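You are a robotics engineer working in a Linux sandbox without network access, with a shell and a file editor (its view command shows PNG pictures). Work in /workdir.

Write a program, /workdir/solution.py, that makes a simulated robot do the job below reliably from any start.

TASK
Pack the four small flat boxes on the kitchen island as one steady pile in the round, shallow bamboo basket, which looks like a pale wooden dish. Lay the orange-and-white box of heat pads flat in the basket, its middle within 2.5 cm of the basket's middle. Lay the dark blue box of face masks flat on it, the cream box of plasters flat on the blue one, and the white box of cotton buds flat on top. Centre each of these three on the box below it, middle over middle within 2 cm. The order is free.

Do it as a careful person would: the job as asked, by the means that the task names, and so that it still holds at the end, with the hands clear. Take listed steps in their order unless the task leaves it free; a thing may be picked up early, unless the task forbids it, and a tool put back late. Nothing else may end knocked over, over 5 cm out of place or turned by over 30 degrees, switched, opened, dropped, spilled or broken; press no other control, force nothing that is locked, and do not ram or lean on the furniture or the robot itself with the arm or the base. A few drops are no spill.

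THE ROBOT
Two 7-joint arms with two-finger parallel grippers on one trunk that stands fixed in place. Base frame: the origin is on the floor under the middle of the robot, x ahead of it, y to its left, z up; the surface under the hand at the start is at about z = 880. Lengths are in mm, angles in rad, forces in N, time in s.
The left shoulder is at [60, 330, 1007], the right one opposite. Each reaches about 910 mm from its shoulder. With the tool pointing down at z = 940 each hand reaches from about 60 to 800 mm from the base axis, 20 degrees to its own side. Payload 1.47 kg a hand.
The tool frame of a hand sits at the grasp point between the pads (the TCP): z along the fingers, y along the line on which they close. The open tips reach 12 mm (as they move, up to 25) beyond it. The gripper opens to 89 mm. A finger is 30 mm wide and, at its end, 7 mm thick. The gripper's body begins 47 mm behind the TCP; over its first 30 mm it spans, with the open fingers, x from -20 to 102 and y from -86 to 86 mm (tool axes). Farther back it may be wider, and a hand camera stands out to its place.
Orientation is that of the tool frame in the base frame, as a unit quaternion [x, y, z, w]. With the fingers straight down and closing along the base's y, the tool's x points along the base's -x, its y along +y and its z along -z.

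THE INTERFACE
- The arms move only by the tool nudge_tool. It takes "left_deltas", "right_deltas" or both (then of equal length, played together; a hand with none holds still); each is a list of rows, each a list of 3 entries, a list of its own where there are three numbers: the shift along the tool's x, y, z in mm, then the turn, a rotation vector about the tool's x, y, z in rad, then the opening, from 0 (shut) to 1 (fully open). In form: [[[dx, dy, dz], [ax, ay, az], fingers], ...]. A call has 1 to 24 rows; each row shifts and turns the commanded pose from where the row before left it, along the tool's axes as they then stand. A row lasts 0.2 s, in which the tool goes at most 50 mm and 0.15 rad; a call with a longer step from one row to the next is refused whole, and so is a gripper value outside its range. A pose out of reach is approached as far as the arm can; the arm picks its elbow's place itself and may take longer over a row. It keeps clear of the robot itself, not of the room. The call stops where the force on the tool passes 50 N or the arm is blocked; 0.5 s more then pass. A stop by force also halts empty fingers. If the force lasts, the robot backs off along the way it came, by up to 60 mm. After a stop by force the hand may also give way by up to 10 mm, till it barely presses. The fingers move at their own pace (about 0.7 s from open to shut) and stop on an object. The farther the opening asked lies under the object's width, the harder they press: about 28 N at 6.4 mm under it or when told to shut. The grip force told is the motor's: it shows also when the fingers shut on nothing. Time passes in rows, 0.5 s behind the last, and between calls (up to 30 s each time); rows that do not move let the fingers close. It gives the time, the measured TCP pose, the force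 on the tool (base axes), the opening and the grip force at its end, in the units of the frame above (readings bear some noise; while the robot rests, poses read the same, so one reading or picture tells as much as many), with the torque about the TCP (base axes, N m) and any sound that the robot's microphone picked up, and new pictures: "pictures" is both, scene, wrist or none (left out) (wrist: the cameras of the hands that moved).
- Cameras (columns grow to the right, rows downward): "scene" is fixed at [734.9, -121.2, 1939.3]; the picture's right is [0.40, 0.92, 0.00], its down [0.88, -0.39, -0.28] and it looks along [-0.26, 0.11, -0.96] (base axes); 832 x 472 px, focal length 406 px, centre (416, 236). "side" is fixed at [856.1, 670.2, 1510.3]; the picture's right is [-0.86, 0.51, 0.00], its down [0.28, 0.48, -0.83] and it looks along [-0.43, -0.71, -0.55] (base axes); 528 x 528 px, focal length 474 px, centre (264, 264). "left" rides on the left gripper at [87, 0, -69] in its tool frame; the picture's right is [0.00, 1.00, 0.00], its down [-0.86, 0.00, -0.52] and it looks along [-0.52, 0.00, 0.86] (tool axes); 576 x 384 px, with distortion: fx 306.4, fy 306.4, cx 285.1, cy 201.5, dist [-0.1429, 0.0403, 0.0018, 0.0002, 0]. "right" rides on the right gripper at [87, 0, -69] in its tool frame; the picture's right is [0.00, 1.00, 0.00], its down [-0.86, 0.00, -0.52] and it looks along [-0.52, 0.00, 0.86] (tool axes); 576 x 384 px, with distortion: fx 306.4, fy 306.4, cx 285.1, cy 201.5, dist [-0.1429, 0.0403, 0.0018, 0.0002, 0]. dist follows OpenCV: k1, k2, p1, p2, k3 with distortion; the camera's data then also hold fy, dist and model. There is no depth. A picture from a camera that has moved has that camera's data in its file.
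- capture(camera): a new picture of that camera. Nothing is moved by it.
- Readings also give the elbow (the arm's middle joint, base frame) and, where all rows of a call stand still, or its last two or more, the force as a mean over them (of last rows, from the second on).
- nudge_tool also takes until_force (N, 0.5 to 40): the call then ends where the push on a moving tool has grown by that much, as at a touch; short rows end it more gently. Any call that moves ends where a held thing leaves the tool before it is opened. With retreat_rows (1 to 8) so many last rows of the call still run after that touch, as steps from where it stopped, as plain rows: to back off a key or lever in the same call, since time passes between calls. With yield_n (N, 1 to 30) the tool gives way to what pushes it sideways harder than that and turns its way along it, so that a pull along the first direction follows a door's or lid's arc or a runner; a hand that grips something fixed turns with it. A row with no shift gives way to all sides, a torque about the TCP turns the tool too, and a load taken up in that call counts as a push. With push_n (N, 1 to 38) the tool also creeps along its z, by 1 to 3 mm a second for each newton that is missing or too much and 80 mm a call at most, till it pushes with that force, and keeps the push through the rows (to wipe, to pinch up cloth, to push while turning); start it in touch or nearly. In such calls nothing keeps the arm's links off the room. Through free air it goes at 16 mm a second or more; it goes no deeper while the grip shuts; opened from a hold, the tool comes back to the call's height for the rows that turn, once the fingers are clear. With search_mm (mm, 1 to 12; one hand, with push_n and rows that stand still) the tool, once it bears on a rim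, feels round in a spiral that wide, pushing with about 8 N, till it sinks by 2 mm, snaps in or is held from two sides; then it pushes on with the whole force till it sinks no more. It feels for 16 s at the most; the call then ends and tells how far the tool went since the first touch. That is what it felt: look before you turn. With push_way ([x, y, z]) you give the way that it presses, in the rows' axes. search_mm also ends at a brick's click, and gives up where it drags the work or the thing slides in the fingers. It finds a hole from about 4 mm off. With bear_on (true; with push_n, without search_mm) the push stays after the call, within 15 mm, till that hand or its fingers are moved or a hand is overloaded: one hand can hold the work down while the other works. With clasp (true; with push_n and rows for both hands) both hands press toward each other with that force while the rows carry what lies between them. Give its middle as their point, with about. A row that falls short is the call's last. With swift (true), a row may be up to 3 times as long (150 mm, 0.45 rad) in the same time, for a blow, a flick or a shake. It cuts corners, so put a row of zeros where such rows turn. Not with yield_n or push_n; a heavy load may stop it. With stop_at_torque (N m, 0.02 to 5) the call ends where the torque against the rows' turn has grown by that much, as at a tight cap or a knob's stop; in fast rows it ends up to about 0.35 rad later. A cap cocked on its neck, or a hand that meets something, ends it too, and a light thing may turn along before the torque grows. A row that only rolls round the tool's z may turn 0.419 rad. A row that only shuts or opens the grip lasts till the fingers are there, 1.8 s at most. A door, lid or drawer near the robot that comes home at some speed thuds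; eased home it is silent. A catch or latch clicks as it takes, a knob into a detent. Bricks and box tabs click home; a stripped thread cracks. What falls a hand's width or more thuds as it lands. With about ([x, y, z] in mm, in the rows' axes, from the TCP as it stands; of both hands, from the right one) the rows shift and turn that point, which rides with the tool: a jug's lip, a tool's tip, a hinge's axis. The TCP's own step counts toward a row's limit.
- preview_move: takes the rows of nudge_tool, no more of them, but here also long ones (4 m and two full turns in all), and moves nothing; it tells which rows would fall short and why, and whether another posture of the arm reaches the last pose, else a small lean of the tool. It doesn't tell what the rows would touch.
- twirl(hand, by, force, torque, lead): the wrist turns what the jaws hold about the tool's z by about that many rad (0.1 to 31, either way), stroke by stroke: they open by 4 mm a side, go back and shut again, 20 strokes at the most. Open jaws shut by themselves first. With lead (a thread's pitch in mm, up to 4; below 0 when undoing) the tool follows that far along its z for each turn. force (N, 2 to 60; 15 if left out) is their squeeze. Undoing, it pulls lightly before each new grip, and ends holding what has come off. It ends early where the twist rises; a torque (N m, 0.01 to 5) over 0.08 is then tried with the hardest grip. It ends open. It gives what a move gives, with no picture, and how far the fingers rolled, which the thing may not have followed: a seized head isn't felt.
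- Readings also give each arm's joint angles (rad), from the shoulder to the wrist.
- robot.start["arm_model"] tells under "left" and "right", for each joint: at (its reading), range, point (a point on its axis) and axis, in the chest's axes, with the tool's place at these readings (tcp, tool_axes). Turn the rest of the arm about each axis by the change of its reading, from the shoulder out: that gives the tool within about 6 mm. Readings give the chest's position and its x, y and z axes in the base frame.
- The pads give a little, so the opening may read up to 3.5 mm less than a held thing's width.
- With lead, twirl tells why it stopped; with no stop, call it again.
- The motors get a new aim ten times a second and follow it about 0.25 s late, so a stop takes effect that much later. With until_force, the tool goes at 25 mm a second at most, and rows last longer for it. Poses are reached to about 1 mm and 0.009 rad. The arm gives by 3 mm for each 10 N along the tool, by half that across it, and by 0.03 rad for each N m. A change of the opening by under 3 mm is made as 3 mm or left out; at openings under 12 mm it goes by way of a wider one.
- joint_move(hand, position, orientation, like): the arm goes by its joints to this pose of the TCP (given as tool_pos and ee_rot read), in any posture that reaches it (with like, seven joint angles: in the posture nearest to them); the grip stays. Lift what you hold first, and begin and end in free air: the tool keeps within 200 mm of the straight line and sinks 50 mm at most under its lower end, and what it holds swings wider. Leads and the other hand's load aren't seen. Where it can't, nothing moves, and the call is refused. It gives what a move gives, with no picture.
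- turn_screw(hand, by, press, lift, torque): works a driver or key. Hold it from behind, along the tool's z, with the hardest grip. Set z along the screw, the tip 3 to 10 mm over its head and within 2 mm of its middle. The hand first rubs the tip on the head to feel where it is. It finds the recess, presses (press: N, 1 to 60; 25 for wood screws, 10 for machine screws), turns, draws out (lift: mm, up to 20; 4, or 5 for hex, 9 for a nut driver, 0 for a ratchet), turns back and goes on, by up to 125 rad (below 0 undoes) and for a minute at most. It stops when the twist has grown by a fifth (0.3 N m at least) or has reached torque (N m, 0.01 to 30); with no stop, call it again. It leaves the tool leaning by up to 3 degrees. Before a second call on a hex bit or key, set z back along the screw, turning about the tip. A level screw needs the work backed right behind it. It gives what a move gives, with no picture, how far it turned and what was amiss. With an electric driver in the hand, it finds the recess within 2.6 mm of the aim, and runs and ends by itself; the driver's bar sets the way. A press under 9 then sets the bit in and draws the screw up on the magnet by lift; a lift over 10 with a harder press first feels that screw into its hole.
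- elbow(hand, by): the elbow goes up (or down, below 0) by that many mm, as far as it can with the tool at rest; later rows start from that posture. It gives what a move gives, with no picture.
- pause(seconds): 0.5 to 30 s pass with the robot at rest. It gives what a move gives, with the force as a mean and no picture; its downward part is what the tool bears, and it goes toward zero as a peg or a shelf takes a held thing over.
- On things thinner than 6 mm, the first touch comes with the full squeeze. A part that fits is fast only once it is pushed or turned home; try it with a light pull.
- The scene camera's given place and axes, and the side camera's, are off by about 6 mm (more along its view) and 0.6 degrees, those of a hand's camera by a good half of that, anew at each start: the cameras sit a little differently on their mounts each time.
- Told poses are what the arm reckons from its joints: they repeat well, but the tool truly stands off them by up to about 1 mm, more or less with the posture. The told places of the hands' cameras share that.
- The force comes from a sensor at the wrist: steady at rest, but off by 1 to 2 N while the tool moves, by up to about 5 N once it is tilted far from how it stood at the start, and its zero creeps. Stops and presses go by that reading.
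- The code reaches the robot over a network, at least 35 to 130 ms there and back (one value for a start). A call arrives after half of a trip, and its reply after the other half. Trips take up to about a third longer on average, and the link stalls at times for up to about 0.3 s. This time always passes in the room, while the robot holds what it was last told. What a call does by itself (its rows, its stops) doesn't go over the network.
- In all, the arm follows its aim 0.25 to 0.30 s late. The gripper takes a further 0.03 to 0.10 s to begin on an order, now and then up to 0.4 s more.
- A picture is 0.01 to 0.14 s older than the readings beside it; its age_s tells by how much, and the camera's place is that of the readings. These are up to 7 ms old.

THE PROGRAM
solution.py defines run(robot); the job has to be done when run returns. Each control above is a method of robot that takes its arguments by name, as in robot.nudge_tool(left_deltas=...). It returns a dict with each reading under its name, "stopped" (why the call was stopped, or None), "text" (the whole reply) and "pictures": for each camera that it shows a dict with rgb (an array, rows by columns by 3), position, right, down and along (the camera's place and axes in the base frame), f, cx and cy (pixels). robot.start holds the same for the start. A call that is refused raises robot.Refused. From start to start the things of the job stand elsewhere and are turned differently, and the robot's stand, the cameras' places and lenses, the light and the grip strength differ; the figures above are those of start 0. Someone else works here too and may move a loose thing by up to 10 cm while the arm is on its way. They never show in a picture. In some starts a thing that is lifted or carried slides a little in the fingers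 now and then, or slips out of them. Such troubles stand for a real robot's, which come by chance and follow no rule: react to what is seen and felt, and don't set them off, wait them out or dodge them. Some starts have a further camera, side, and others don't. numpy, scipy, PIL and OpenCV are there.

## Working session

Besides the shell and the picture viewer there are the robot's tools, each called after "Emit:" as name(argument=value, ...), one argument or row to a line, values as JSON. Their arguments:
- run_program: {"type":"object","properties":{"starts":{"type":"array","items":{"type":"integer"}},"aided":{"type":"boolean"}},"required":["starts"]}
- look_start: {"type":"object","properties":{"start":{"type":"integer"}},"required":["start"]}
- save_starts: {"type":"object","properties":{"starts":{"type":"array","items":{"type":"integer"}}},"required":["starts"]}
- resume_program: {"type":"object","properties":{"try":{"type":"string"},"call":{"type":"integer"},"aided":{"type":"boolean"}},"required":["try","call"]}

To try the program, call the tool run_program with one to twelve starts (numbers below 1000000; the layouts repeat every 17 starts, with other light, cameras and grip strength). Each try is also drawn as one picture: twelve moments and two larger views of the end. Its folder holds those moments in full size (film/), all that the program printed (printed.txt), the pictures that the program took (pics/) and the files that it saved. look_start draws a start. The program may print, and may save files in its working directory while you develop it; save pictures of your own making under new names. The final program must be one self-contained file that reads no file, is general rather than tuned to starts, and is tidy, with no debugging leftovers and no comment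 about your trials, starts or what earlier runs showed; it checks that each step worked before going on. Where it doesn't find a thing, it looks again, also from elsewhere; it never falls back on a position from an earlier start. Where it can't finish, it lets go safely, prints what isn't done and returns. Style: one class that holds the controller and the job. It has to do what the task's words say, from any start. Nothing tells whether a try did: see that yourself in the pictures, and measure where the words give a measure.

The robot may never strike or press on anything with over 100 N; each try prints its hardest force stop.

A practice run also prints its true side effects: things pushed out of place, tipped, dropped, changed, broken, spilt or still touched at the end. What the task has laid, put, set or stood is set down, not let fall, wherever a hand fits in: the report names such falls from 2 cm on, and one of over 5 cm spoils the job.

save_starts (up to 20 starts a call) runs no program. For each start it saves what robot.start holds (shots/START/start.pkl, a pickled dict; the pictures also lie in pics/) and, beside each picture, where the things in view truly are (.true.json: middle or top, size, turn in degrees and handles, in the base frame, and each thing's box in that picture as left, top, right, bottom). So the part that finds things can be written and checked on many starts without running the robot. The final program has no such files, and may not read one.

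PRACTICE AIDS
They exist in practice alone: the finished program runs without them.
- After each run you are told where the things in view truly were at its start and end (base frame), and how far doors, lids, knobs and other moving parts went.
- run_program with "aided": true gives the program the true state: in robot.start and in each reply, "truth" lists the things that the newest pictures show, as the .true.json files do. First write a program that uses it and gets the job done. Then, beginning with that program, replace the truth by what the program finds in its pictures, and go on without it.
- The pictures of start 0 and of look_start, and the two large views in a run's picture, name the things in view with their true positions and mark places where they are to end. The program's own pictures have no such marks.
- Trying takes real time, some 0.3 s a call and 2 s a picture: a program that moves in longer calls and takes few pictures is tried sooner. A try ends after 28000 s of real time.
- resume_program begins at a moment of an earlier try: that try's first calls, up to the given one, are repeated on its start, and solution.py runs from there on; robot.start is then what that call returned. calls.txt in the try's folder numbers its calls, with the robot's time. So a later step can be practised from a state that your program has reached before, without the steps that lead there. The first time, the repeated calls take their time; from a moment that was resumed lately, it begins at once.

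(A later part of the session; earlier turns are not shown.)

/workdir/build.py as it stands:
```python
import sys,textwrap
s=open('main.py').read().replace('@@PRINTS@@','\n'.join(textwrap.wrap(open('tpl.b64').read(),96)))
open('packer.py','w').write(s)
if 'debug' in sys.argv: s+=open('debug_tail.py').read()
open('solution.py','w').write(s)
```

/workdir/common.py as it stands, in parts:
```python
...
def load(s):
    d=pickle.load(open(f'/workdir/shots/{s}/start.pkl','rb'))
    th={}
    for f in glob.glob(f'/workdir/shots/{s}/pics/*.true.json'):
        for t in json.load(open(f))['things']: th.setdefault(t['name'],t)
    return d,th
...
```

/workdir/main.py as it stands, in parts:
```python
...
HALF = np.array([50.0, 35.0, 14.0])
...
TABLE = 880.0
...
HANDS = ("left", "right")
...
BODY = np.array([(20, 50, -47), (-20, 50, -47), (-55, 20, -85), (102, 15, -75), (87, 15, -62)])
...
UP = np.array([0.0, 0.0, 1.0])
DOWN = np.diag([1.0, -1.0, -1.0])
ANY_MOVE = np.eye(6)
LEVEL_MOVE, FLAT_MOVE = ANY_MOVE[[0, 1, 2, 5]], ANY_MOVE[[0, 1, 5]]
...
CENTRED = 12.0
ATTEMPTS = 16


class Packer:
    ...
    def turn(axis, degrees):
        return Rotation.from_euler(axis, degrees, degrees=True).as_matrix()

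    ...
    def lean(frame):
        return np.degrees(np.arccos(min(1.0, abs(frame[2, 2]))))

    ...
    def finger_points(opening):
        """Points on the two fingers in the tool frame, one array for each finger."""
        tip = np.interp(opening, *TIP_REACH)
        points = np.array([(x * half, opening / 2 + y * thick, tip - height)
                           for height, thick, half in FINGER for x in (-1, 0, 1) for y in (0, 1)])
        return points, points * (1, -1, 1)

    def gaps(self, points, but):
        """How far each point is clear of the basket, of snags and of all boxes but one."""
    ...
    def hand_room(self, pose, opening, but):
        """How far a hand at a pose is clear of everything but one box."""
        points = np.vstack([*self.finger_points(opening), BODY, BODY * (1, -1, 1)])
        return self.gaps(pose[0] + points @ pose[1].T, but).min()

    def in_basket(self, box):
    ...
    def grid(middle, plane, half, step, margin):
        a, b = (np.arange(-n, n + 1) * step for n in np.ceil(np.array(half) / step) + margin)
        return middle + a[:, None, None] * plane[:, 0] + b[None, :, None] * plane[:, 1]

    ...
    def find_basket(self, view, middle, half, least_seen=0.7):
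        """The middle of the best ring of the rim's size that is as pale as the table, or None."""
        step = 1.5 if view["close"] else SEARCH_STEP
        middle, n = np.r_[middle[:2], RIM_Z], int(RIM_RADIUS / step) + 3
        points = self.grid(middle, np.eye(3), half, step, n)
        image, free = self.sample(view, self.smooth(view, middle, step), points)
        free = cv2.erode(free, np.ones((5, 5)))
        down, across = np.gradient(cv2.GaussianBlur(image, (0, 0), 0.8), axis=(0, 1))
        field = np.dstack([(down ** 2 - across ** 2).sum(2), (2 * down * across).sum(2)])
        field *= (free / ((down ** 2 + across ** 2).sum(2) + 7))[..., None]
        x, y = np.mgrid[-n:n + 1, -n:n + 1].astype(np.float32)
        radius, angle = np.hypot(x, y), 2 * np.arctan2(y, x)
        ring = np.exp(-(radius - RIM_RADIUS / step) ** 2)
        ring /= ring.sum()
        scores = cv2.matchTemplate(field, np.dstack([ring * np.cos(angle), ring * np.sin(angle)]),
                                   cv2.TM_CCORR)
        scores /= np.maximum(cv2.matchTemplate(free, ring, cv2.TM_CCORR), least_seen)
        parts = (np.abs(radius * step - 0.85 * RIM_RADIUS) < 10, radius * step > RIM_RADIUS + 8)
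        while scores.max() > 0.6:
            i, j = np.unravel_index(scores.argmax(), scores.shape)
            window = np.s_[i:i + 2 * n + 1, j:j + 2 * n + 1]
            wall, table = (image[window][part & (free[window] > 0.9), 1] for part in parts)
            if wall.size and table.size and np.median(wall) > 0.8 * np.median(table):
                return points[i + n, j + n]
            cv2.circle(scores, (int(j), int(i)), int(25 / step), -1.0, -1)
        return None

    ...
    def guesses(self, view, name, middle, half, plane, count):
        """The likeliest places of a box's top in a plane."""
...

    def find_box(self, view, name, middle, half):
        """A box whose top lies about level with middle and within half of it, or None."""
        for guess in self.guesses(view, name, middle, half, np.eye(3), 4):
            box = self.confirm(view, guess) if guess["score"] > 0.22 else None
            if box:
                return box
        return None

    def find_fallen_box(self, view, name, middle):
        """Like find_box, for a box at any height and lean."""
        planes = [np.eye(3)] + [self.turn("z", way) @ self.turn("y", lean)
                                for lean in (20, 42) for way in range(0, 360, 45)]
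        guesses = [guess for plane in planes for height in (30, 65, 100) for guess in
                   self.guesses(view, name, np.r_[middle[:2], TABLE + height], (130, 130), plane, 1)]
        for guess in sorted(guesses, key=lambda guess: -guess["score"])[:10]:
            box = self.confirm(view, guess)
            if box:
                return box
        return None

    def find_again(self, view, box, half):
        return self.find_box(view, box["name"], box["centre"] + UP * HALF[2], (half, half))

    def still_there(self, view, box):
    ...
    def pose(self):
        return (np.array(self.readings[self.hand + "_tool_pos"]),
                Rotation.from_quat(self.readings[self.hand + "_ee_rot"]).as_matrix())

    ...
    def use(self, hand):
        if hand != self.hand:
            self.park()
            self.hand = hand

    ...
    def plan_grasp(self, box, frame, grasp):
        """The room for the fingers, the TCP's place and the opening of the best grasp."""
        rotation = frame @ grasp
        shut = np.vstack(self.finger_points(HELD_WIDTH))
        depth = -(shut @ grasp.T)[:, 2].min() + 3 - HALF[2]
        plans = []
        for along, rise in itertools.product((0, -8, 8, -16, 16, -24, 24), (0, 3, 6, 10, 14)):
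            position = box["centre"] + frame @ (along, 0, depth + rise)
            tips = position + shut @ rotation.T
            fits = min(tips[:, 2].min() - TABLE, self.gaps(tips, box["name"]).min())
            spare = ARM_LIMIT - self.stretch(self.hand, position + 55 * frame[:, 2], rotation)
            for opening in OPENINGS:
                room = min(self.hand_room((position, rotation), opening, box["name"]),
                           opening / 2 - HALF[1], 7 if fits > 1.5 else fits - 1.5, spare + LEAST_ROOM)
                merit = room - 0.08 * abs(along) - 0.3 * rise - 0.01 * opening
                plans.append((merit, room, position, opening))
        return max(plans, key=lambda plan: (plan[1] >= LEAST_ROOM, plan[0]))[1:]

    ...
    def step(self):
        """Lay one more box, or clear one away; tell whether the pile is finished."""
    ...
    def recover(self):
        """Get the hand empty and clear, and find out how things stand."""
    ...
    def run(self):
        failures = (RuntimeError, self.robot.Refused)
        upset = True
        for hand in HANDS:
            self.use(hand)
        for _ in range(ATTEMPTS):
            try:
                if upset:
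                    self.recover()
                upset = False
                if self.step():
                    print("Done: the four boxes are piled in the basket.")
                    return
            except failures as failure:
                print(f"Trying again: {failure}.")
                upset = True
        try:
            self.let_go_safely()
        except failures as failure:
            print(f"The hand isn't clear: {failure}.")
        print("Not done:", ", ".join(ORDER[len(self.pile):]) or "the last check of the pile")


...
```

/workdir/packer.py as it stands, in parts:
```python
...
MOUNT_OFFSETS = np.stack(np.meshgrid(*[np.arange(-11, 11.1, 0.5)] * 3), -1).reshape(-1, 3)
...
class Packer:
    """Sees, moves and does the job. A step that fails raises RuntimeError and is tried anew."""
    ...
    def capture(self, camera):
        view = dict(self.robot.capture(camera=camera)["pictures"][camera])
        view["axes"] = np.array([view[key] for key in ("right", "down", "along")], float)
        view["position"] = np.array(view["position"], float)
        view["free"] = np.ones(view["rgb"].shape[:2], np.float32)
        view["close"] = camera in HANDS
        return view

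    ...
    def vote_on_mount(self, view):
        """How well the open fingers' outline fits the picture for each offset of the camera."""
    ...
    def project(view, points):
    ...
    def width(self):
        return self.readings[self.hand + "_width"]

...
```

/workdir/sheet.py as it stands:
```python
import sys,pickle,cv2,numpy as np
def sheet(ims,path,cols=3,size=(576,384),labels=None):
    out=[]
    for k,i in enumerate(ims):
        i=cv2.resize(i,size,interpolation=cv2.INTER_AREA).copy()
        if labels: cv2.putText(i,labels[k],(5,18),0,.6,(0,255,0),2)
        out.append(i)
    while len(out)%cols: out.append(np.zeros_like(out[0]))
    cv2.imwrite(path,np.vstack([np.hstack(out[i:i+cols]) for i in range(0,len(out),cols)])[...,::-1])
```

```bash
cd /workdir && grep -n -A32 "slipped" runs/016_start6/trace.txt | sed -n 8,40p | cut -c1-230; echo; grep -n -A32 "slipped" runs/016_start8/trace.txt | sed -n 8,34p | cut -c1-230; cat show.py
```

```text
55-42 76.1 find_basket (view, [539.0, -55.0, 924.0], (120, 120)) -> [540.5, -53.5, 924.0] 
56-42 76.1 find_box (view, heat pads, [539.7, -53.5, 913.0], (100, 100)) -> <heat pads [540.7, -52.1, 899.0] h45 l0.0 s0.97> 
57-42 76.1 inspect () -> None 
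58-42 76.1 recover () -> None 
59-42 76.1 sweep (face masks) -> None 
60-42 76.1 choose_hand (<face masks [487.0, 66.5, 969.3] h45 l0.5 s0.00>) -> (left, R(h45 l0), R(h0 l0)) 
61-45 83.3 find_box (view, face masks, [487.0, 66.5, 983.3], (130, 130)) -> None 
62-45 83.3 find_fallen_box (view, face masks, [487.0, 66.5, 983.3]) -> <face masks [477.8, 78.6, 914.9] h43 l48.1 s0.91> 
63-45 83.3 choose_hand (<face masks [477.8, 78.6, 914.9] h43 l48.1 s0.91>) -> (left, R(h43 l48), R(h0 l0)) 
64-   plan (7.0, [468.8, 88.2, 926.7], 84.0)
65-47 92.4 find_box (view, face masks, [477.8, 78.6, 928.9], (25, 25)) -> None 
66-47 92.4 reach_round (<face masks [477.8, 78.6, 914.9] h43 l48.1 s0.91>, R(h43 l48), R(h0 l0)) -> False 
67-47 92.4 choose_hand (<face masks [477.8, 78.6, 914.9] h43 l48.1 s0.91>) -> (left, R(h43 l48), R(h0 l0)) 
68-49 95.8 find_box (view, face masks, [477.8, 78.6, 928.9], (130, 130)) -> None 
69-49 95.8 find_fallen_box (view, face masks, [477.8, 78.6, 928.9]) -> <face masks [478.1, 78.8, 915.6] h43 l48.1 s0.94> 
70-49 95.8 choose_hand (<face masks [478.1, 78.8, 915.6] h43 l48.1 s0.94>) -> (left, R(h43 l48), R(h0 l0)) 
71-   plan (7.0, [469.1, 88.4, 927.4], 84.0)
72-51 104.8 find_box (view, face masks, [478.1, 78.8, 929.6], (25, 25)) -> None 
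73-51 104.8 reach_round (<face masks [478.1, 78.8, 915.6] h43 l48.1 s0.94>, R(h43 l48), R(h0 l0)) -> False 
74-51 104.8 choose_hand (<face masks [478.1, 78.8, 915.6] h43 l48.1 s0.94>) -> (left, R(h43 l48), R(h0 l0)) 
75-53 108.1 find_box (view, face masks, [478.1, 78.8, 929.6], (130, 130)) -> None 
76-53 108.1 find_fallen_box (view, face masks, [478.1, 78.8, 929.6]) -> <face masks [478.3, 78.7, 915.0] h43 l47.9 s0.94> 
77-53 108.1 choose_hand (<face masks [478.3, 78.7, 915.0] h43 l47.9 s0.94>) -> (left, R(h43 l48), R(h0 l0)) 
78-   plan (7.0, [469.3, 88.3, 926.8], 84.0)
79-55 116.6 find_box (view, face masks, [478.3, 78.7, 929.0], (25, 25)) -> None 
80-55 116.6 reach_round (<face masks [478.3, 78.7, 915.0] h43 l47.9 s0.94>, R(h43 l48), R(h0 l0)) -> False 
81-55 116.6 choose_hand (<face masks [478.3, 78.7, 915.0] h43 l47.9 s0.94>) -> (left, R(h43 l48), R(h0 l0)) 

70-55 95.7 recover () -> None 
71-55 95.7 sweep (plasters) -> None 
72-55 95.7 choose_hand (<plasters [506.7, -13.3, 980.0] h46 l0.2 s0.00>) -> (right, R(h46 l0), R(h0 l0)) 
73-58 104.0 find_box (view, plasters, [506.7, -13.3, 994.0], (130, 130)) -> None 
74-58 104.0 find_fallen_box (view, plasters, [506.7, -13.3, 994.0]) -> <plasters [496.5, -19.5, 944.6] h47 l9.6 s0.96> 
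75-58 104.0 choose_hand (<plasters [496.5, -19.5, 944.6] h47 l9.6 s0.96>) -> (right, R(h47 l10), R(h0 l0)) 
76-   plan (7.0, [495.6, -20.4, 952.2], 84.0)
77-60 112.0 find_box (view, plasters, [496.5, -19.5, 958.6], (25, 25)) -> None 
78-60 112.0 reach_round (<plasters [496.5, -19.5, 944.6] h47 l9.6 s0.96>, R(h47 l10), R(h0 l0)) -> False 
79-60 112.0 choose_hand (<plasters [496.5, -19.5, 944.6] h47 l9.6 s0.96>) -> (right, R(h47 l10), R(h0 l0)) 
80-62 114.1 find_box (view, plasters, [496.5, -19.5, 958.6], (130, 130)) -> <plasters [497.3, -19.4, 946.4] h47 l10.4 s0.96> 
81-62 114.1 choose_hand (<plasters [497.3, -19.4, 946.4] h47 l10.4 s0.96>) -> (right, R(h47 l10), R(h0 l0)) 
82-   plan (7.0, [496.4, -20.4, 954.0], 84.0)
83-64 116.5 find_box (view, plasters, [497.3, -19.4, 960.4], (25, 25)) -> None 
84-64 116.5 reach_round (<plasters [497.3, -19.4, 946.4] h47 l10.4 s0.96>, R(h47 l10), R(h0 l0)) -> False 
85-64 116.5 choose_hand (<plasters [497.3, -19.4, 946.4] h47 l10.4 s0.96>) -> (right, R(h47 l10), R(h0 l0)) 
86-66 118.6 find_box (view, plasters, [497.3, -19.4, 960.4], (130, 130)) -> <plasters [497.1, -18.8, 946.9] h47 l10.2 s0.97> 
87-66 118.6 choose_hand (<plasters [497.1, -18.8, 946.9] h47 l10.2 s0.97>) -> (right, R(h47 l10), R(h0 l0)) 
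88-   plan (7.0, [496.1, -19.8, 954.5], 84.0)
89-68 120.8 find_box (view, plasters, [497.1, -18.8, 960.9], (25, 25)) -> None 
90-68 120.8 reach_round (<plasters [497.1, -18.8, 946.9] h47 l10.2 s0.97>, R(h47 l10), R(h0 l0)) -> False 
91-68 120.8 choose_hand (<plasters [497.1, -18.8, 946.9] h47 l10.2 s0.97>) -> (right, R(h47 l10), R(h0 l0)) 
92-70 123.0 find_box (view, plasters, [497.1, -18.8, 960.9], (130, 130)) -> <plasters [497.1, -18.7, 947.4] h47 l10.5 s0.97> 
93-70 123.0 choose_hand (<plasters [497.1, -18.7, 947.4] h47 l10.5 s0.97>) -> (right, R(h47 l10), R(h0 l0)) 
94-   plan (7.0, [496.2, -19.7, 955.0], 84.0)
95-72 125.3 find_box (view, plasters, [497.1, -18.7, 961.4], (25, 25)) -> None 
96-72 125.3 reach_round (<plasters [497.1, -18.7, 947.4] h47 l10.5 s0.97>, R(h47 l10), R(h0 l0)) -> False 
import sys,pickle,numpy as np
from sheet import sheet
start,log=pickle.load(open(sys.argv[1]+'/shots.pkl','rb'))
idx=[int(a) for a in sys.argv[2:]]
if not idx:
    for i,(k,r,rd,held,p) in enumerate(log): print(i,rd['time_s'],list(r['pictures']),held and held['name'],p)
else:
    sheet([list(log[i][1]['pictures'].values())[0]['rgb'] for i in idx],'viz/show.png',labels=[f"{i} t={log[i][2]['time_s']}" for i in idx],cols=min(3,len(idx)))
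```

View /workdir/runs/016_start6/film.png

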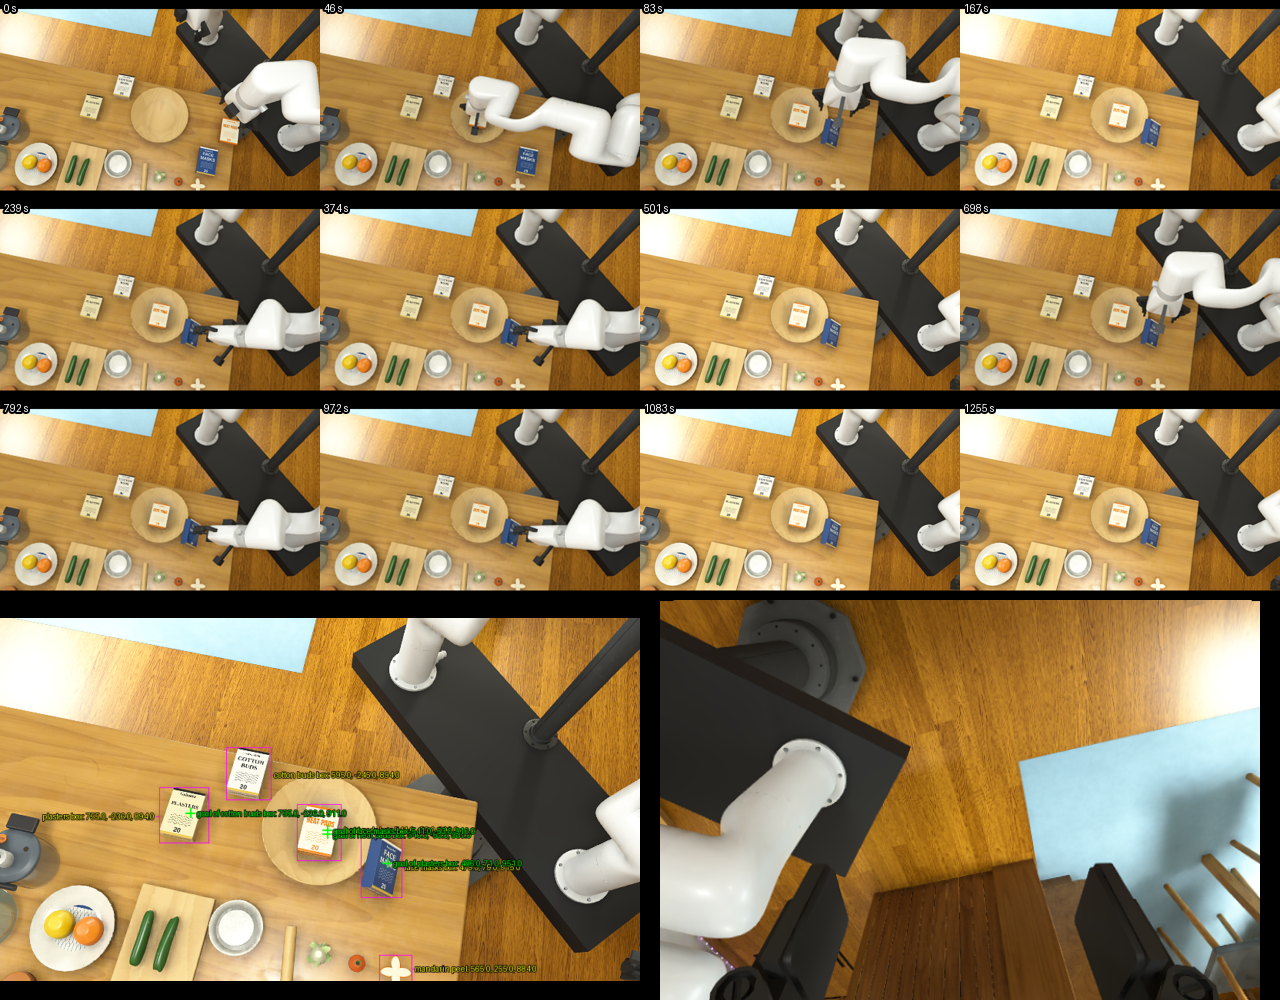

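```bash
cd /workdir && python3 - <<'E'
s=open('main.py').read()
def rep(a,b):
    global s
    assert s.count(a)==1,(s.count(a),a)
    s=s.replace(a,b)
rep('''    def find_box(self, view, name, middle, half):
        """A box whose top lies about level with middle and within half of it, or None."""
        for guess in self.guesses(view, name, middle, half, np.eye(3), 4):
''','''    def find_box(self, view, name, middle, half, plane=LEVEL):
        """A box whose top lies about in a plane through middle and within half of it, or None."""
        for guess in self.guesses(view, name, middle, half, plane, 4):
''')
rep('''        return self.find_box(view, box["name"], box["centre"] + UP * HALF[2], (half, half))
''','''        plane = box["frame"] if self.lean(box["frame"]) > 3 else LEVEL
        return self.find_box(view, box["name"], box["centre"] + plane[:, 2] * HALF[2], (half, half), plane)
''')
rep('''DOWN = np.diag([1.0, -1.0, -1.0])
''','''LEVEL, DOWN = np.eye(3), np.diag([1.0, -1.0, -1.0])
''')
rep('''points = self.grid(middle, np.eye(3), half, step, n)''','''points = self.grid(middle, LEVEL, half, step, n)''')
rep('''        planes = [np.eye(3)] + [self.turn("z", way) @ self.turn("y", lean)
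                                for lean''','''        planes = [LEVEL] + [self.turn("z", way) @ self.turn("y", lean)
                            for lean''')
rep('''        """How far a hand at a pose is clear of everything but one box."""
        points = np.vstack([*self.finger_points(opening), BODY, BODY * (1, -1, 1)])
        return self.gaps(pose[0] + points @ pose[1].T, but).min()
''','''        """How far a hand at a pose is clear of everything but one box; the table counts less."""
        points = pose[0] + np.vstack([*self.finger_points(opening), BODY, BODY * (1, -1, 1)]) @ pose[1].T
        return min(self.gaps(points, but).min(), 2 * (points[:, 2].min() - TABLE))
''')
rep('''            fits = min(tips[:, 2].min() - TABLE, self.gaps(tips, box["name"]).min())
''','''            fits = min(tips[:, 2].min() - TABLE, self.gaps(tips, box["name"]).min())
''')
rep('''        upset = True
        for hand in HANDS:
            self.use(hand)
        for _ in range(ATTEMPTS):
            try:
                if upset:
                    self.recover()
                upset = False
                if self.step():
                    print("Done: the four boxes are piled in the basket.")
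                    return
            except failures as failure:
                print(f"Trying again: {failure}.")
                upset = True
''','''        for hand in HANDS:
            self.use(hand)
        setbacks = 0
        for attempt in range(ATTEMPTS):
            try:
                if setbacks or not attempt:
                    self.recover()
                if self.step():
                    print("Done: the four boxes are piled in the basket.")
                    return
                setbacks = 0
            except failures as failure:
                print(f"Setback: {failure}.")
                setbacks += 1
                if setbacks == SETBACKS_IN_A_ROW:
                    break
''')
rep('''ATTEMPTS = 16
''','''ATTEMPTS, SETBACKS_IN_A_ROW = 18, 6
''')
open('main.py','w').write(s)
E
python3 build.py debug && cat inject_tail.py >> solution.py
```

```text
(no output)
```

Emit:
run_program(
  starts=[6,8,9,10,11,12,13,14],
  aided=true,
)

```text
start 6: the program ran to its end; ended at 153 s after 96 calls; force stops 0; side effects: none; picture: runs/017_start6/film.png
truly, at the start (base frame, mm): heat pads box middle [339.0, 153.0, 894.0], turned 135.0 degrees; fruit basket top [540.0, -53.0, 885.0], turned -135.0 degrees; face masks box middle [485.0, 199.0, 894.0], turned 135.0 degrees; plasters box middle [755.0, -236.0, 894.0], turned 135.0 degrees; cotton buds box middle [595.0, -245.0, 894.0], turned 135.0 degrees; bamboo basket middle [540.0, -53.0, 904.0], turned -135.0 degrees; mandarin peel middle [565.0, 255.0, 884.0], turned 135.0 degrees; carrot top middle [619.0, 202.0, 894.0], turned 175.0 degrees; cabbage core middle [671.0, 149.0, 896.0], turned -145.0 degrees; utensil top drawer middle [481.0, 0.0, 748.0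], slid to 0.0 (shut 0.0, open 276.0); wooden pestle middle [742.0, 148.0, 891.0], turned 143.0 degrees
truly, at the end (base frame, mm): heat pads box middle [542.0, -50.0, 899.0], turned 135.0 degrees; fruit basket top [540.0, -53.0, 885.0], turned -135.0 degrees; face masks box middle [544.0, -48.0, 927.0], turned 134.0 degrees; plasters box middle [545.0, -46.0, 955.0], turned 134.0 degrees; cotton buds box middle [546.0, -44.0, 983.0], turned 134.0 degrees; mandarin peel middle [565.0, 255.0, 884.0], turned 135.0 degrees
truly, parts that move: utensil top drawer slides from 0 (shut) to 276 (open) mm: 0 at the start, 0 to 0 on the way, 0 at the end; vacuum keeper lid turns from 0 (shut) to 100 (open) degrees: -0 at the start, -0 to -0 on the way, -0 at the end; release valve button slides from 0 (shut) to 3 (open) mm: -0 at the start, -0 to -0 on the way, -0 at the end
INJECT face masks phase 0 from basket [-54.0, 223.0, 44.0] width 62.4 seed 6
Setback: the face masks slipped out of the fingers.
Done: the four boxes are piled in the basket.

start 8: the program ran to its end; ended at 164 s after 98 calls; force stops 0; side effects: none; picture: runs/017_start8/film.png
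truly, at the start (base frame, mm): heat pads box middle [376.0, 98.0, 894.0], turned 135.0 degrees; fruit basket top [552.0, 28.0, 885.0], turned 135.0 degrees; face masks box middle [421.0, 212.0, 894.0], turned 135.0 degrees; plasters box middle [640.0, -261.0, 894.0], turned 135.0 degrees; cotton buds box middle [789.0, -274.0, 894.0], turned 135.0 degrees; mandarin peel middle [530.0, 290.0, 884.0], turned 135.0 degrees; bamboo basket middle [552.0, 28.0, 904.0], turned 135.0 degrees; carrot top middle [583.0, 237.0, 894.0], turned 175.0 degrees; cabbage core middle [635.0, 185.0, 896.0], turned -145.0 degrees; utensil top drawer middle [446.0, 35.0, 748.0], slid to 0.0 (shut 0.0, open 276.0); wooden pestle middle [707.0, 184.0, 891.0], turned 143.0 degrees
truly, at the end (base frame, mm): heat pads box middle [553.0, 31.0, 899.0], turned 135.0 degrees; fruit basket top [552.0, 28.0, 885.0], turned 135.0 degrees; face masks box middle [554.0, 33.0, 927.0], turned 136.0 degrees; plasters box middle [555.0, 36.0, 955.0], turned 135.0 degrees; cotton buds box middle [556.0, 38.0, 983.0], turned 135.0 degrees; mandarin peel middle [530.0, 290.0, 884.0], turned 135.0 degrees; carrot top middle [583.0, 237.0, 894.0], turned 175.0 degrees
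truly, parts that move: utensil top drawer slides from 0 (shut) to 276 (open) mm: 0 at the start, 0 to 0 on the way, 0 at the end; utensil second drawer slides from 0 (shut) to 276 (open) mm: 0 at the start, 0 to 0 on the way, 0 at the end; seasoning top drawer slides from 0 (shut) to 276 (open) mm: 0 at the start, 0 to 0 on the way, 0 at the end; vacuum keeper lid turns from 0 (shut) to 100 (open) degrees: -0 at the start, -0 to -0 on the way, -0 at the end
INJECT plasters phase 0 from basket [-44.0, -42.0, 56.0] width 62.8 seed 8
Setback: the plasters slipped out of the fingers.
Done: the four boxes are piled in the basket.

start 9: the program ran to its end; ended at 212 s after 132 calls; force stops 0; side effects: none; picture: runs/017_start9/film.png
truly, at the start (base frame, mm): heat pads box middle [409.0, 132.0, 894.0], turned 135.0 degrees; fruit basket top [557.0, -47.0, 885.0], turned -149.0 degrees; face masks box middle [457.0, 259.0, 894.0], turned 135.0 degrees; plasters box middle [686.0, -249.0, 894.0], turned 135.0 degrees; cotton buds box middle [785.0, -280.0, 894.0], turned 135.0 degrees; bamboo basket middle [557.0, -47.0, 904.0], turned -149.0 degrees; mandarin peel middle [565.0, 255.0, 884.0], turned 135.0 degrees; carrot top middle [619.0, 202.0, 894.0], turned 175.0 degrees; cabbage core middle [671.0, 149.0, 896.0], turned -145.0 degrees
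truly, at the end (base frame, mm): heat pads box middle [559.0, -50.0, 899.0], turned 135.0 degrees; fruit basket top [557.0, -47.0, 885.0], turned -149.0 degrees; face masks box middle [561.0, -44.0, 927.0], turned 136.0 degrees; plasters box middle [563.0, -41.0, 955.0], turned 135.0 degrees; cotton buds box middle [565.0, -38.0, 983.0], turned 135.0 degrees; mandarin peel middle [565.0, 255.0, 884.0], turned 135.0 degrees
truly, parts that move: utensil top drawer slides from 0 (shut) to 276 (open) mm: 0 at the start, 0 to 0 on the way, 0 at the end; utensil second drawer slides from 0 (shut) to 276 (open) mm: 0 at the start, 0 to 0 on the way, 0 at the end; seasoning top drawer slides from 0 (shut) to 276 (open) mm: 0 at the start, 0 to 0 on the way, 0 at the end; vacuum keeper lid turns from 0 (shut) to 100 (open) degrees: -0 at the start, -0 to -0 on the way, -0 at the end
Setback: what the heat pads are to lie on isn't seen in its place.
INJECT face masks phase 1 from basket [-14.0, -18.0, 44.0] width 62.0 seed 9
Setback: the face masks slipped out of the fingers.
Done: the four boxes are piled in the basket.

start 10: the program ran to its end; ended at 176 s after 100 calls; force stops 0; side effects: none; picture: runs/017_start10/film.png
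truly, at the start (base frame, mm): heat pads box middle [426.0, 206.0, 894.0], turned 135.0 degrees; fruit basket top [587.0, 6.0, 885.0], turned -141.0 degrees; face masks box middle [463.0, 342.0, 894.0], turned 135.0 degrees; plasters box middle [717.0, -242.0, 894.0], turned 135.0 degrees; cotton buds box middle [700.0, -141.0, 894.0], turned 135.0 degrees; bamboo basket middle [587.0, 6.0, 904.0], turned -141.0 degrees; mandarin peel middle [565.0, 325.0, 884.0], turned 135.0 degrees; carrot top middle [619.0, 272.0, 894.0], turned 175.0 degrees; utensil top drawer middle [481.0, 71.0, 748.0], slid to 0.0 (shut 0.0, open 276.0); cabbage core middle [671.0, 220.0, 896.0], turned -145.0 degrees
truly, at the end (base frame, mm): heat pads box middle [588.0, 7.0, 899.0], turned 135.0 degrees; fruit basket top [587.0, 6.0, 885.0], turned -140.0 degrees; face masks box middle [590.0, 8.0, 927.0], turned 134.0 degrees; plasters box middle [592.0, 8.0, 955.0], turned 134.0 degrees; cotton buds box middle [594.0, 10.0, 983.0], turned 134.0 degrees; mandarin peel middle [565.0, 325.0, 884.0], turned 135.0 degrees; carrot top middle [619.0, 272.0, 894.0], turned 175.0 degrees
truly, parts that move: utensil top drawer slides from 0 (shut) to 276 (open) mm: 0 at the start, 0 to 0 on the way, 0 at the end
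INJECT cotton buds phase 1 from basket [-11.0, -12.0, 84.0] width 62.4 seed 10
Setback: the cotton buds slipped out of the fingers.
Done: the four boxes are piled in the basket.

start 11: the program ran to its end; ended at 528 s after 149 calls; force stops 0; side effects: heat pads box was let fall 5 cm into its place; picture: runs/017_start11/film.png
truly, at the start (base frame, mm): heat pads box middle [265.0, 151.0, 894.0], turned 135.0 degrees; fruit basket top [569.0, 40.0, 885.0], turned -44.0 degrees; face masks box middle [412.0, 155.0, 894.0], turned 135.0 degrees; plasters box middle [694.0, -67.0, 894.0], turned 135.0 degrees; cotton buds box middle [815.0, -249.0, 894.0], turned 135.0 degrees; bamboo basket middle [569.0, 40.0, 904.0], turned -44.0 degrees; mandarin peel middle [565.0, 325.0, 884.0], turned 135.0 degrees; carrot top middle [619.0, 272.0, 894.0], turned 175.0 degrees; cabbage core middle [671.0, 220.0, 896.0], turned -145.0 degrees; utensil top drawer middle [481.0, 71.0, 748.0], slid to 0.0 (shut 0.0, open 276.0)
truly, at the end (base frame, mm): heat pads box middle [452.0, 98.0, 915.0], turned 147.0 degrees; fruit basket top [571.0, 38.0, 885.0], turned -45.0 degrees; face masks box middle [422.0, 147.0, 894.0], turned 144.0 degrees; plasters box middle [694.0, -67.0, 894.0], turned 135.0 degrees; cotton buds box middle [815.0, -249.0, 894.0], turned 135.0 degrees; mandarin peel middle [565.0, 325.0, 884.0], turned 135.0 degrees; carrot top middle [619.0, 272.0, 894.0], turned 175.0 degrees
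truly, parts that move: utensil top drawer slides from 0 (shut) to 276 (open) mm: 0 at the start, 0 to 0 on the way, 0 at the end; utensil second drawer slides from 0 (shut) to 276 (open) mm: 0 at the start, 0 to 0 on the way, 0 at the end; seasoning top drawer slides from 0 (shut) to 276 (open) mm: 0 at the start, 0 to 0 on the way, 0 at the end
INJECT heat pads phase 0 from basket [-109.0, 46.0, 45.0] width 62.1 seed 11
Setback: the heat pads slipped out of the fingers.
Setback: the heat pads aren't where they were.
Setback: the heat pads aren't found.
Setback: the heat pads aren't found.
Setback: the heat pads aren't found.
Setback: the heat pads aren't found.
Not done: heat pads, face masks, plasters, cotton buds

start 12: the program ran to its end; ended at 163 s after 94 calls; force stops 0; side effects: none; picture: runs/017_start12/film.png
truly, at the start (base frame, mm): heat pads box middle [289.0, 49.0, 894.0], turned 135.0 degrees; fruit basket top [516.0, -24.0, 885.0], turned 48.0 degrees; face masks box middle [390.0, 158.0, 894.0], turned 135.0 degrees; plasters box middle [841.0, -204.0, 894.0], turned 135.0 degrees; cotton buds box middle [664.0, -165.0, 894.0], turned 135.0 degrees; bamboo basket middle [516.0, -24.0, 904.0], turned 48.0 degrees; mandarin peel middle [530.0, 290.0, 884.0], turned 135.0 degrees; carrot top middle [583.0, 237.0, 894.0], turned 175.0 degrees; cabbage core middle [635.0, 185.0, 896.0], turned -145.0 degrees; utensil top drawer middle [446.0, 35.0, 748.0], slid to 0.0 (shut 0.0, open 276.0); wooden pestle middle [707.0, 184.0, 891.0], turned 143.0 degrees; radish grating dish middle [742.0, 57.0, 892.0], turned 135.0 degrees
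truly, at the end (base frame, mm): heat pads box middle [519.0, -23.0, 899.0], turned 135.0 degrees; fruit basket top [516.0, -24.0, 885.0], turned 48.0 degrees; face masks box middle [521.0, -22.0, 927.0], turned 135.0 degrees; plasters box middle [522.0, -19.0, 955.0], turned 134.0 degrees; cotton buds box middle [524.0, -17.0, 983.0], turned 133.0 degrees; mandarin peel middle [530.0, 290.0, 884.0], turned 135.0 degrees; carrot top middle [583.0, 237.0, 894.0], turned 175.0 degrees; sesame pot middle [672.0, 481.0, 908.0], turned 135.0 degrees
truly, parts that move: utensil top drawer slides from 0 (shut) to 276 (open) mm: 0 at the start, 0 to 0 on the way, 0 at the end; utensil second drawer slides from 0 (shut) to 276 (open) mm: 0 at the start, 0 to 0 on the way, 0 at the end; seasoning top drawer slides from 0 (shut) to 276 (open) mm: 0 at the start, 0 to 0 on the way, 0 at the end; vacuum keeper lid turns from 0 (shut) to 100 (open) degrees: -0 at the start, -0 to -0 on the way, -0 at the end
INJECT plasters phase 0 from basket [-70.0, -68.0, 55.0] width 61.5 seed 12
Setback: the plasters slipped out of the fingers.
Done: the four boxes are piled in the basket.

start 13: the program ran to its end; ended at 177 s after 103 calls; force stops 0; side effects: none; picture: runs/017_start13/film.png
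truly, at the start (base frame, mm): heat pads box middle [310.0, 24.0, 894.0], turned 135.0 degrees; fruit basket top [552.0, -25.0, 885.0], turned -46.0 degrees; face masks box middle [418.0, 87.0, 894.0], turned 135.0 degrees; plasters box middle [754.0, -286.0, 894.0], turned 135.0 degrees; cotton buds box middle [668.0, -214.0, 894.0], turned 135.0 degrees; bamboo basket middle [552.0, -25.0, 904.0], turned -46.0 degrees; mandarin peel middle [565.0, 255.0, 884.0], turned 135.0 degrees; carrot top middle [619.0, 202.0, 894.0], turned 175.0 degrees; cabbage core middle [671.0, 149.0, 896.0], turned -145.0 degrees; utensil top drawer middle [481.0, 0.0, 748.0], slid to 0.0 (shut 0.0, open 276.0)
truly, at the end (base frame, mm): heat pads box middle [553.0, -24.0, 899.0], turned 135.0 degrees; fruit basket top [552.0, -25.0, 885.0], turned -46.0 degrees; face masks box middle [555.0, -22.0, 927.0], turned 136.0 degrees; plasters box middle [555.0, -20.0, 955.0], turned 136.0 degrees; cotton buds box middle [556.0, -18.0, 983.0], turned 136.0 degrees; mandarin peel middle [565.0, 255.0, 884.0], turned 135.0 degrees
truly, parts that move: utensil top drawer slides from 0 (shut) to 276 (open) mm: 0 at the start, 0 to 0 on the way, 0 at the end; seasoning top drawer slides from 0 (shut) to 276 (open) mm: 0 at the start, 0 to 0 on the way, 0 at the end
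INJECT cotton buds phase 1 from basket [4.0, 5.0, 85.0] width 62.0 seed 13
Setback: the cotton buds slipped out of the fingers.
Done: the four boxes are piled in the basket.

start 14: the program ran to its end; ended at 168 s after 96 calls; force stops 0; side effects: none; picture: runs/017_start14/film.png
truly, at the start (base frame, mm): heat pads box middle [264.0, 82.0, 894.0], turned 135.0 degrees; fruit basket top [505.0, -25.0, 885.0], turned -47.0 degrees; face masks box middle [363.0, 151.0, 894.0], turned 135.0 degrees; plasters box middle [810.0, -197.0, 894.0], turned 135.0 degrees; cotton buds box middle [639.0, -305.0, 894.0], turned 135.0 degrees; bamboo basket middle [505.0, -25.0, 904.0], turned -47.0 degrees; mandarin peel middle [530.0, 290.0, 884.0], turned 135.0 degrees; carrot top middle [583.0, 237.0, 894.0], turned 175.0 degrees; cabbage core middle [635.0, 185.0, 896.0], turned -145.0 degrees; utensil top drawer middle [446.0, 35.0, 748.0], slid to 0.0 (shut 0.0, open 276.0); wooden pestle middle [707.0, 184.0, 891.0], turned 143.0 degrees
truly, at the end (base frame, mm): heat pads box middle [509.0, -22.0, 899.0], turned 135.0 degrees; fruit basket top [505.0, -25.0, 885.0], turned -47.0 degrees; face masks box middle [511.0, -20.0, 927.0], turned 134.0 degrees; plasters box middle [513.0, -18.0, 955.0], turned 134.0 degrees; cotton buds box middle [515.0, -16.0, 983.0], turned 134.0 degrees; mandarin peel middle [530.0, 290.0, 884.0], turned 135.0 degrees; carrot top middle [583.0, 237.0, 894.0], turned 175.0 degrees; sesame pot middle [672.0, 481.0, 908.0], turned 135.0 degrees
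truly, parts that move: utensil top drawer slides from 0 (shut) to 276 (open) mm: 0 at the start, 0 to 0 on the way, 0 at the end; utensil second drawer slides from 0 (shut) to 276 (open) mm: 0 at the start, 0 to 0 on the way, 0 at the end; seasoning top drawer slides from 0 (shut) to 276 (open) mm: 0 at the start, 0 to 0 on the way, 0 at the end; vacuum keeper lid turns from 0 (shut) to 100 (open) degrees: -0 at the start, -0 to -0 on the way, -0 at the end; vacuum pump slides from 0 (shut) to 34 (open) mm: -0 at the start, -0 to -0 on the way, -0 at the end; release valve button slides from 0 (shut) to 3 (open) mm: -0 at the start, -0 to -0 on the way, -0 at the end
INJECT heat pads phase 1 from basket [-0.0, 0.0, 32.0] width 61.6 seed 14
Setback: the heat pads slipped out of the fingers.
Done: the four boxes are piled in the basket.
```

```bash
cd /workdir && sed -n 9,48p runs/017_start9/trace.txt | cut -c1-200; python3 show.py runs/017_start9 | head -16;  python3 show.py runs/017_start11 | head -16
```

```text
7 20.7 sweep (heat pads) -> None 
7 20.7 choose_hand (<heat pads [402.8, 140.8, 894.0] h45 l0.0 s0.96>) -> (left, R(h45 l0), R(h0 l0)) 
10 26.9 find_box (view, heat pads, [402.8, 140.8, 908.0], (130, 130), R(h0 l0)) -> <heat pads [411.0, 147.6, 909.1] h45 l0.0 s0.97> 
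10 26.9 find_box (view, face masks, [450.6, 267.8, 908.0], (30, 30), R(h0 l0)) -> <face masks [457.6, 275.5, 909.9] h45 l0.0 s0.64> 
10 26.9 choose_hand (<heat pads [411.0, 147.6, 909.1] h45 l0.0 s0.97>) -> (left, R(h45 l0), R(h0 l0)) 
   plan (7.0, [411.0, 147.6, 916.8], 84.0)
12 29.7 find_box (view, heat pads, [411.0, 147.6, 923.1], (25, 25), R(h0 l0)) -> <heat pads [413.5, 148.8, 907.1] h46 l0.0 s0.97> 
15 34.6 feel (([413.5, 148.8, 914.8], R(h45 l0)), 6, 3) -> 6.2 [0.1, 0.3, 1.0] stopped in row 2 (
16 34.6 still_there (view, <heat pads [413.5, 148.8, 907.1] h46 l0.0 s0.97>) -> True 
17 35.9 reach_round (<heat pads [411.0, 147.6, 909.1] h45 l0.0 s0.97>, R(h45 l0), R(h0 l0)) -> False 
17 35.9 choose_hand (<heat pads [411.0, 147.6, 909.1] h45 l0.0 s0.97>) -> (left, R(h45 l0), R(h0 l0)) 
19 37.5 find_box (view, heat pads, [411.0, 147.6, 923.1], (130, 130), R(h0 l0)) -> <heat pads [406.5, 135.9, 894.0] h45 l0.0 s0.92> 
19 37.5 find_box (view, face masks, [457.6, 275.5, 923.9], (30, 30), R(h0 l0)) -> <face masks [453.5, 265.2, 894.0] h45 l0.0 s0.97> 
19 37.5 choose_hand (<heat pads [406.5, 135.9, 894.0] h45 l0.0 s0.92>) -> (left, R(h45 l0), R(h0 l0)) 
   plan (7.0, [389.7, 118.8, 901.7], 84.0)
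21 40.4 find_box (view, heat pads, [406.5, 135.9, 908.0], (25, 25), R(h0 l0)) -> <heat pads [407.3, 134.8, 894.0] h45 l0.0 s0.75> 
22 43.8 feel (([390.4, 117.7, 901.7], R(h45 l0)), 6, 3) -> 0.4 [0.1, 0.2, 0.0] None
23 43.8 still_there (view, <heat pads [407.3, 134.8, 894.0] h45 l0.0 s0.75>) -> True 
23 43.8 reach_round (<heat pads [406.5, 135.9, 894.0] h45 l0.0 s0.92>, R(h45 l0), R(h0 l0)) -> True 
24 45.5 pick (heat pads) -> None 
26 49.2 look_past_box () -> view <heat pads [25.8, -1.8, 5.0] h0 l0.4 s0.00>
26 49.2 find_basket (view, [557.5, -47.5, 924.0], (5, 5)) -> None 
26 49.2 find_basket (view, [557.5, -47.5, 924.0], (110, 110)) -> None 
28 51.1 look_past_box () -> view <heat pads [25.4, -1.8, 5.0] h0 l0.3 s0.00>
28 51.1 find_basket (view, [557.5, -47.5, 924.0], (5, 5)) -> None 
28 51.1 find_basket (view, [557.5, -47.5, 924.0], (110, 110)) -> None 
30 53.4 look_past_box () -> view <heat pads [25.9, -1.5, 5.0] h0 l0.4 s0.00>
30 53.4 find_basket (view, [557.5, -47.5, 924.0], (5, 5)) -> None 
30 53.4 find_basket (view, [557.5, -47.5, 924.0], (110, 110)) -> None 
30 53.4 see_support (R(h46 l0)) -> False 
30 53.4 lay_on_pile () RAISED RuntimeError("what the heat pads are to lie on isn't seen in its place")
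31 53.4 find_basket (view, [560.0, 0.0, 908.0], (440, 520)) -> [552.5, -37.5, 924.0] 
31 53.4 find_box (view, face masks, [560.0, 0.0, 908.0], (440, 520)) -> <face masks [450.6, 267.8, 894.0] h45 l0.0 s0.97> 
31 53.4 find_box (view, plasters, [560.0, 0.0, 908.0], (440, 520)) -> <plasters [677.9, -240.4, 894.0] h45 l0.0 s0.93> 
31 53.4 find_box (view, cotton buds, [560.0, 0.0, 908.0], (440, 520)) -> <cotton buds [776.6, -271.4, 894.0] h45 l0.0 s0.95> 
33 59.1 look_past_box () -> view <heat pads [25.8, -1.5, 4.9] h-0 l0.5 s0.00>
34 64.9 feel (([390.1, 115.3, 888.7], R(h45 l0)), 3, 20.0) -> 14.1 [0.2, 0.5, 0.6] stopped in row 24 
36 66.9 set_down ([407.3, 134.8, 880.0], R(h45 l0)) -> True 
36 66.9 put_aside () -> True 
38 69.9 find_basket (view, [560.0, 0.0, 908.0], (440, 520)) -> [550.0, -40.0, 924.0] 
0 14.0 ['scene'] None 0
1 20.7 ['right'] None 0
2 26.9 ['left'] None 0
3 29.7 ['left'] None 0
4 34.6 ['left'] None 0
5 37.5 ['left'] None 0
6 40.4 ['left'] None 0
7 43.8 ['left'] None 0
8 49.2 ['left'] heat pads 0
9 51.1 ['left'] heat pads 0
10 53.4 ['left'] heat pads 0
11 53.4 ['scene'] heat pads 0
12 59.1 ['left'] heat pads 0
13 69.9 ['scene'] None 0
14 76.8 ['right'] None 0
15 83.4 ['left'] None 0
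0 14.0 ['scene'] None 0
1 21.1 ['left'] None 0
2 24.0 ['left'] None 0
3 26.4 ['left'] None 0
4 29.7 ['left'] None 0
5 42.4 ['scene'] None 0
6 49.4 ['left'] None 0
7 58.0 ['left'] None 0
8 61.6 ['left'] None 0
9 65.2 ['left'] None 0
10 68.8 ['left'] None 0
11 72.1 ['left'] None 0
12 76.2 ['left'] None 0
13 79.9 ['left'] None 0
14 83.2 ['left'] None 0
15 87.4 ['left'] None 0
```

```bash
cd /workdir && cat offline.py | head -50; cat > t_mount9.py <<'E'
import sys,pickle,numpy as np,cv2
import packer as pk
from sheet import sheet
run=sys.argv[1]
start,log=pickle.load(open(run+'/shots.pkl','rb'))
class R:
    pass
r=R(); r.start=start
P=pk.Packer(r)
ims=[];labs=[]
for i,(k,res,rd,held,p) in enumerate(log):
    cam=list(res['pictures'])[0]
    if cam not in pk.HANDS: continue
    P.hand=cam; P.readings=rd
    r.capture=lambda camera,res=res:res
    v=P.capture(cam)
    if P.width()>pk.FULL_OPENING-2:
        votes=P.vote_on_mount(v); P.mount_votes[cam]+=votes
        print(i,cam,P.width(),'single',pk.MOUNT_OFFSETS[votes.argmax()],round(votes.max(),2),'sum',pk.MOUNT_OFFSETS[P.mount_votes[cam].argmax()], 'at sum-best', )
        if len(ims)<6 and cam==sys.argv[2]:
            pos,rot=P.pose()
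            im=v['rgb'].copy()
            lines=np.array([np.linspace(a,b,8) for a,b in pk.FINGER_EDGES])+(0,P.width()/2,0)
            lines=pos+np.concatenate([lines,lines*(1,-1,1)])@rot.T
            v['position']+=rot@pk.MOUNT_OFFSETS[votes.argmax()]
            for q in P.project(v,lines).reshape(-1,2): cv2.circle(im,(int(round(q[0])),int(round(q[1]))),1,(0,255,0),-1)
            ims.append(im); labs.append(str(i))
sheet(ims[:4],'viz/show.png',labels=labs[:4],cols=2)
E
python3 build.py debug; python3 t_mount9.py runs/017_start9 left
```

```text
import pickle, numpy as np, importlib
import packer
from packer import *
class Fake:
    Refused=ValueError
    def __init__(s,start): s.start=start; s.reply=None
    def capture(s,camera): return s.reply
def replay(run):
    """yields (i, P, view, held, level) for each picture of a run"""
    start,log=pickle.load(open(run+'/shots.pkl','rb'))
    R=Fake(start); P=Packer(R)
    for i,(k,r,rd,held,p) in enumerate(log):
        cam=list(r['pictures'])[0]; R.reply=r; P.readings=rd; P.held=held and dict(held)
        if cam in HANDS:
            P.hand=cam
            view=P.look_past_box() if held else P.look()
        else: view=P.capture(cam)
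        yield i,P,view,held,p
def fmt(x):
    if x is None: return 'None'
    return f"<{x['name']} {np.round(x['centre'],1).tolist()} h{Packer.heading(x['frame']):.0f} l{Packer.lean(x['frame']):.1f} s{x.get('score',0):.2f}>"
1 right 88.8 single [ 3.5  0.5 -6. ] 0.6 sum [ 3.5  0.5 -6. ] at sum-best
2 left 88.8 single [ 7.5 -9.5 -6.5] 0.27 sum [ 7.5 -9.5 -6.5] at sum-best
5 left 88.8 single [-6.5 -3.   4.5] 0.29 sum [-5. -4.  3.] at sum-best
14 right 88.8 single [ 3.5  0.  -6. ] 0.64 sum [ 3.5  0.  -6. ] at sum-best
15 left 88.8 single [-4.5 -4.5  2.5] 0.27 sum [-6.  -3.5  4. ] at sum-best
17 left 88.8 single [-6.  -3.   4.5] 0.26 sum [-5. -4.  3.] at sum-best
23 left 88.8 single [-8.5 -1.5  7. ] 0.39 sum [-6.5 -3.   4.5] at sum-best
24 left 88.8 single [-8.  -2.5  6. ] 0.31 sum [-6.5 -3.   4.5] at sum-best
29 right 88.8 single [ 3.   0.5 -5.5] 0.37 sum [ 3.5  0.  -6. ] at sum-best
34 right 88.8 single [ 3.5  0.5 -5.5] 0.58 sum [ 3.5  0.5 -6. ] at sum-best
35 right 88.8 single [ 3.5  0.5 -6.5] 0.64 sum [ 3.5  0.5 -6. ] at sum-best
40 right 88.8 single [ 3.5  0.  -6.5] 0.46 sum [ 3.5  0.5 -6. ] at sum-best
41 right 88.8 single [ 3.5  0.5 -6. ] 0.72 sum [ 3.5  0.5 -6. ] at sum-best
46 right 88.8 single [ 3.5  0.  -6. ] 0.47 sum [ 3.5  0.5 -6. ] at sum-best
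```

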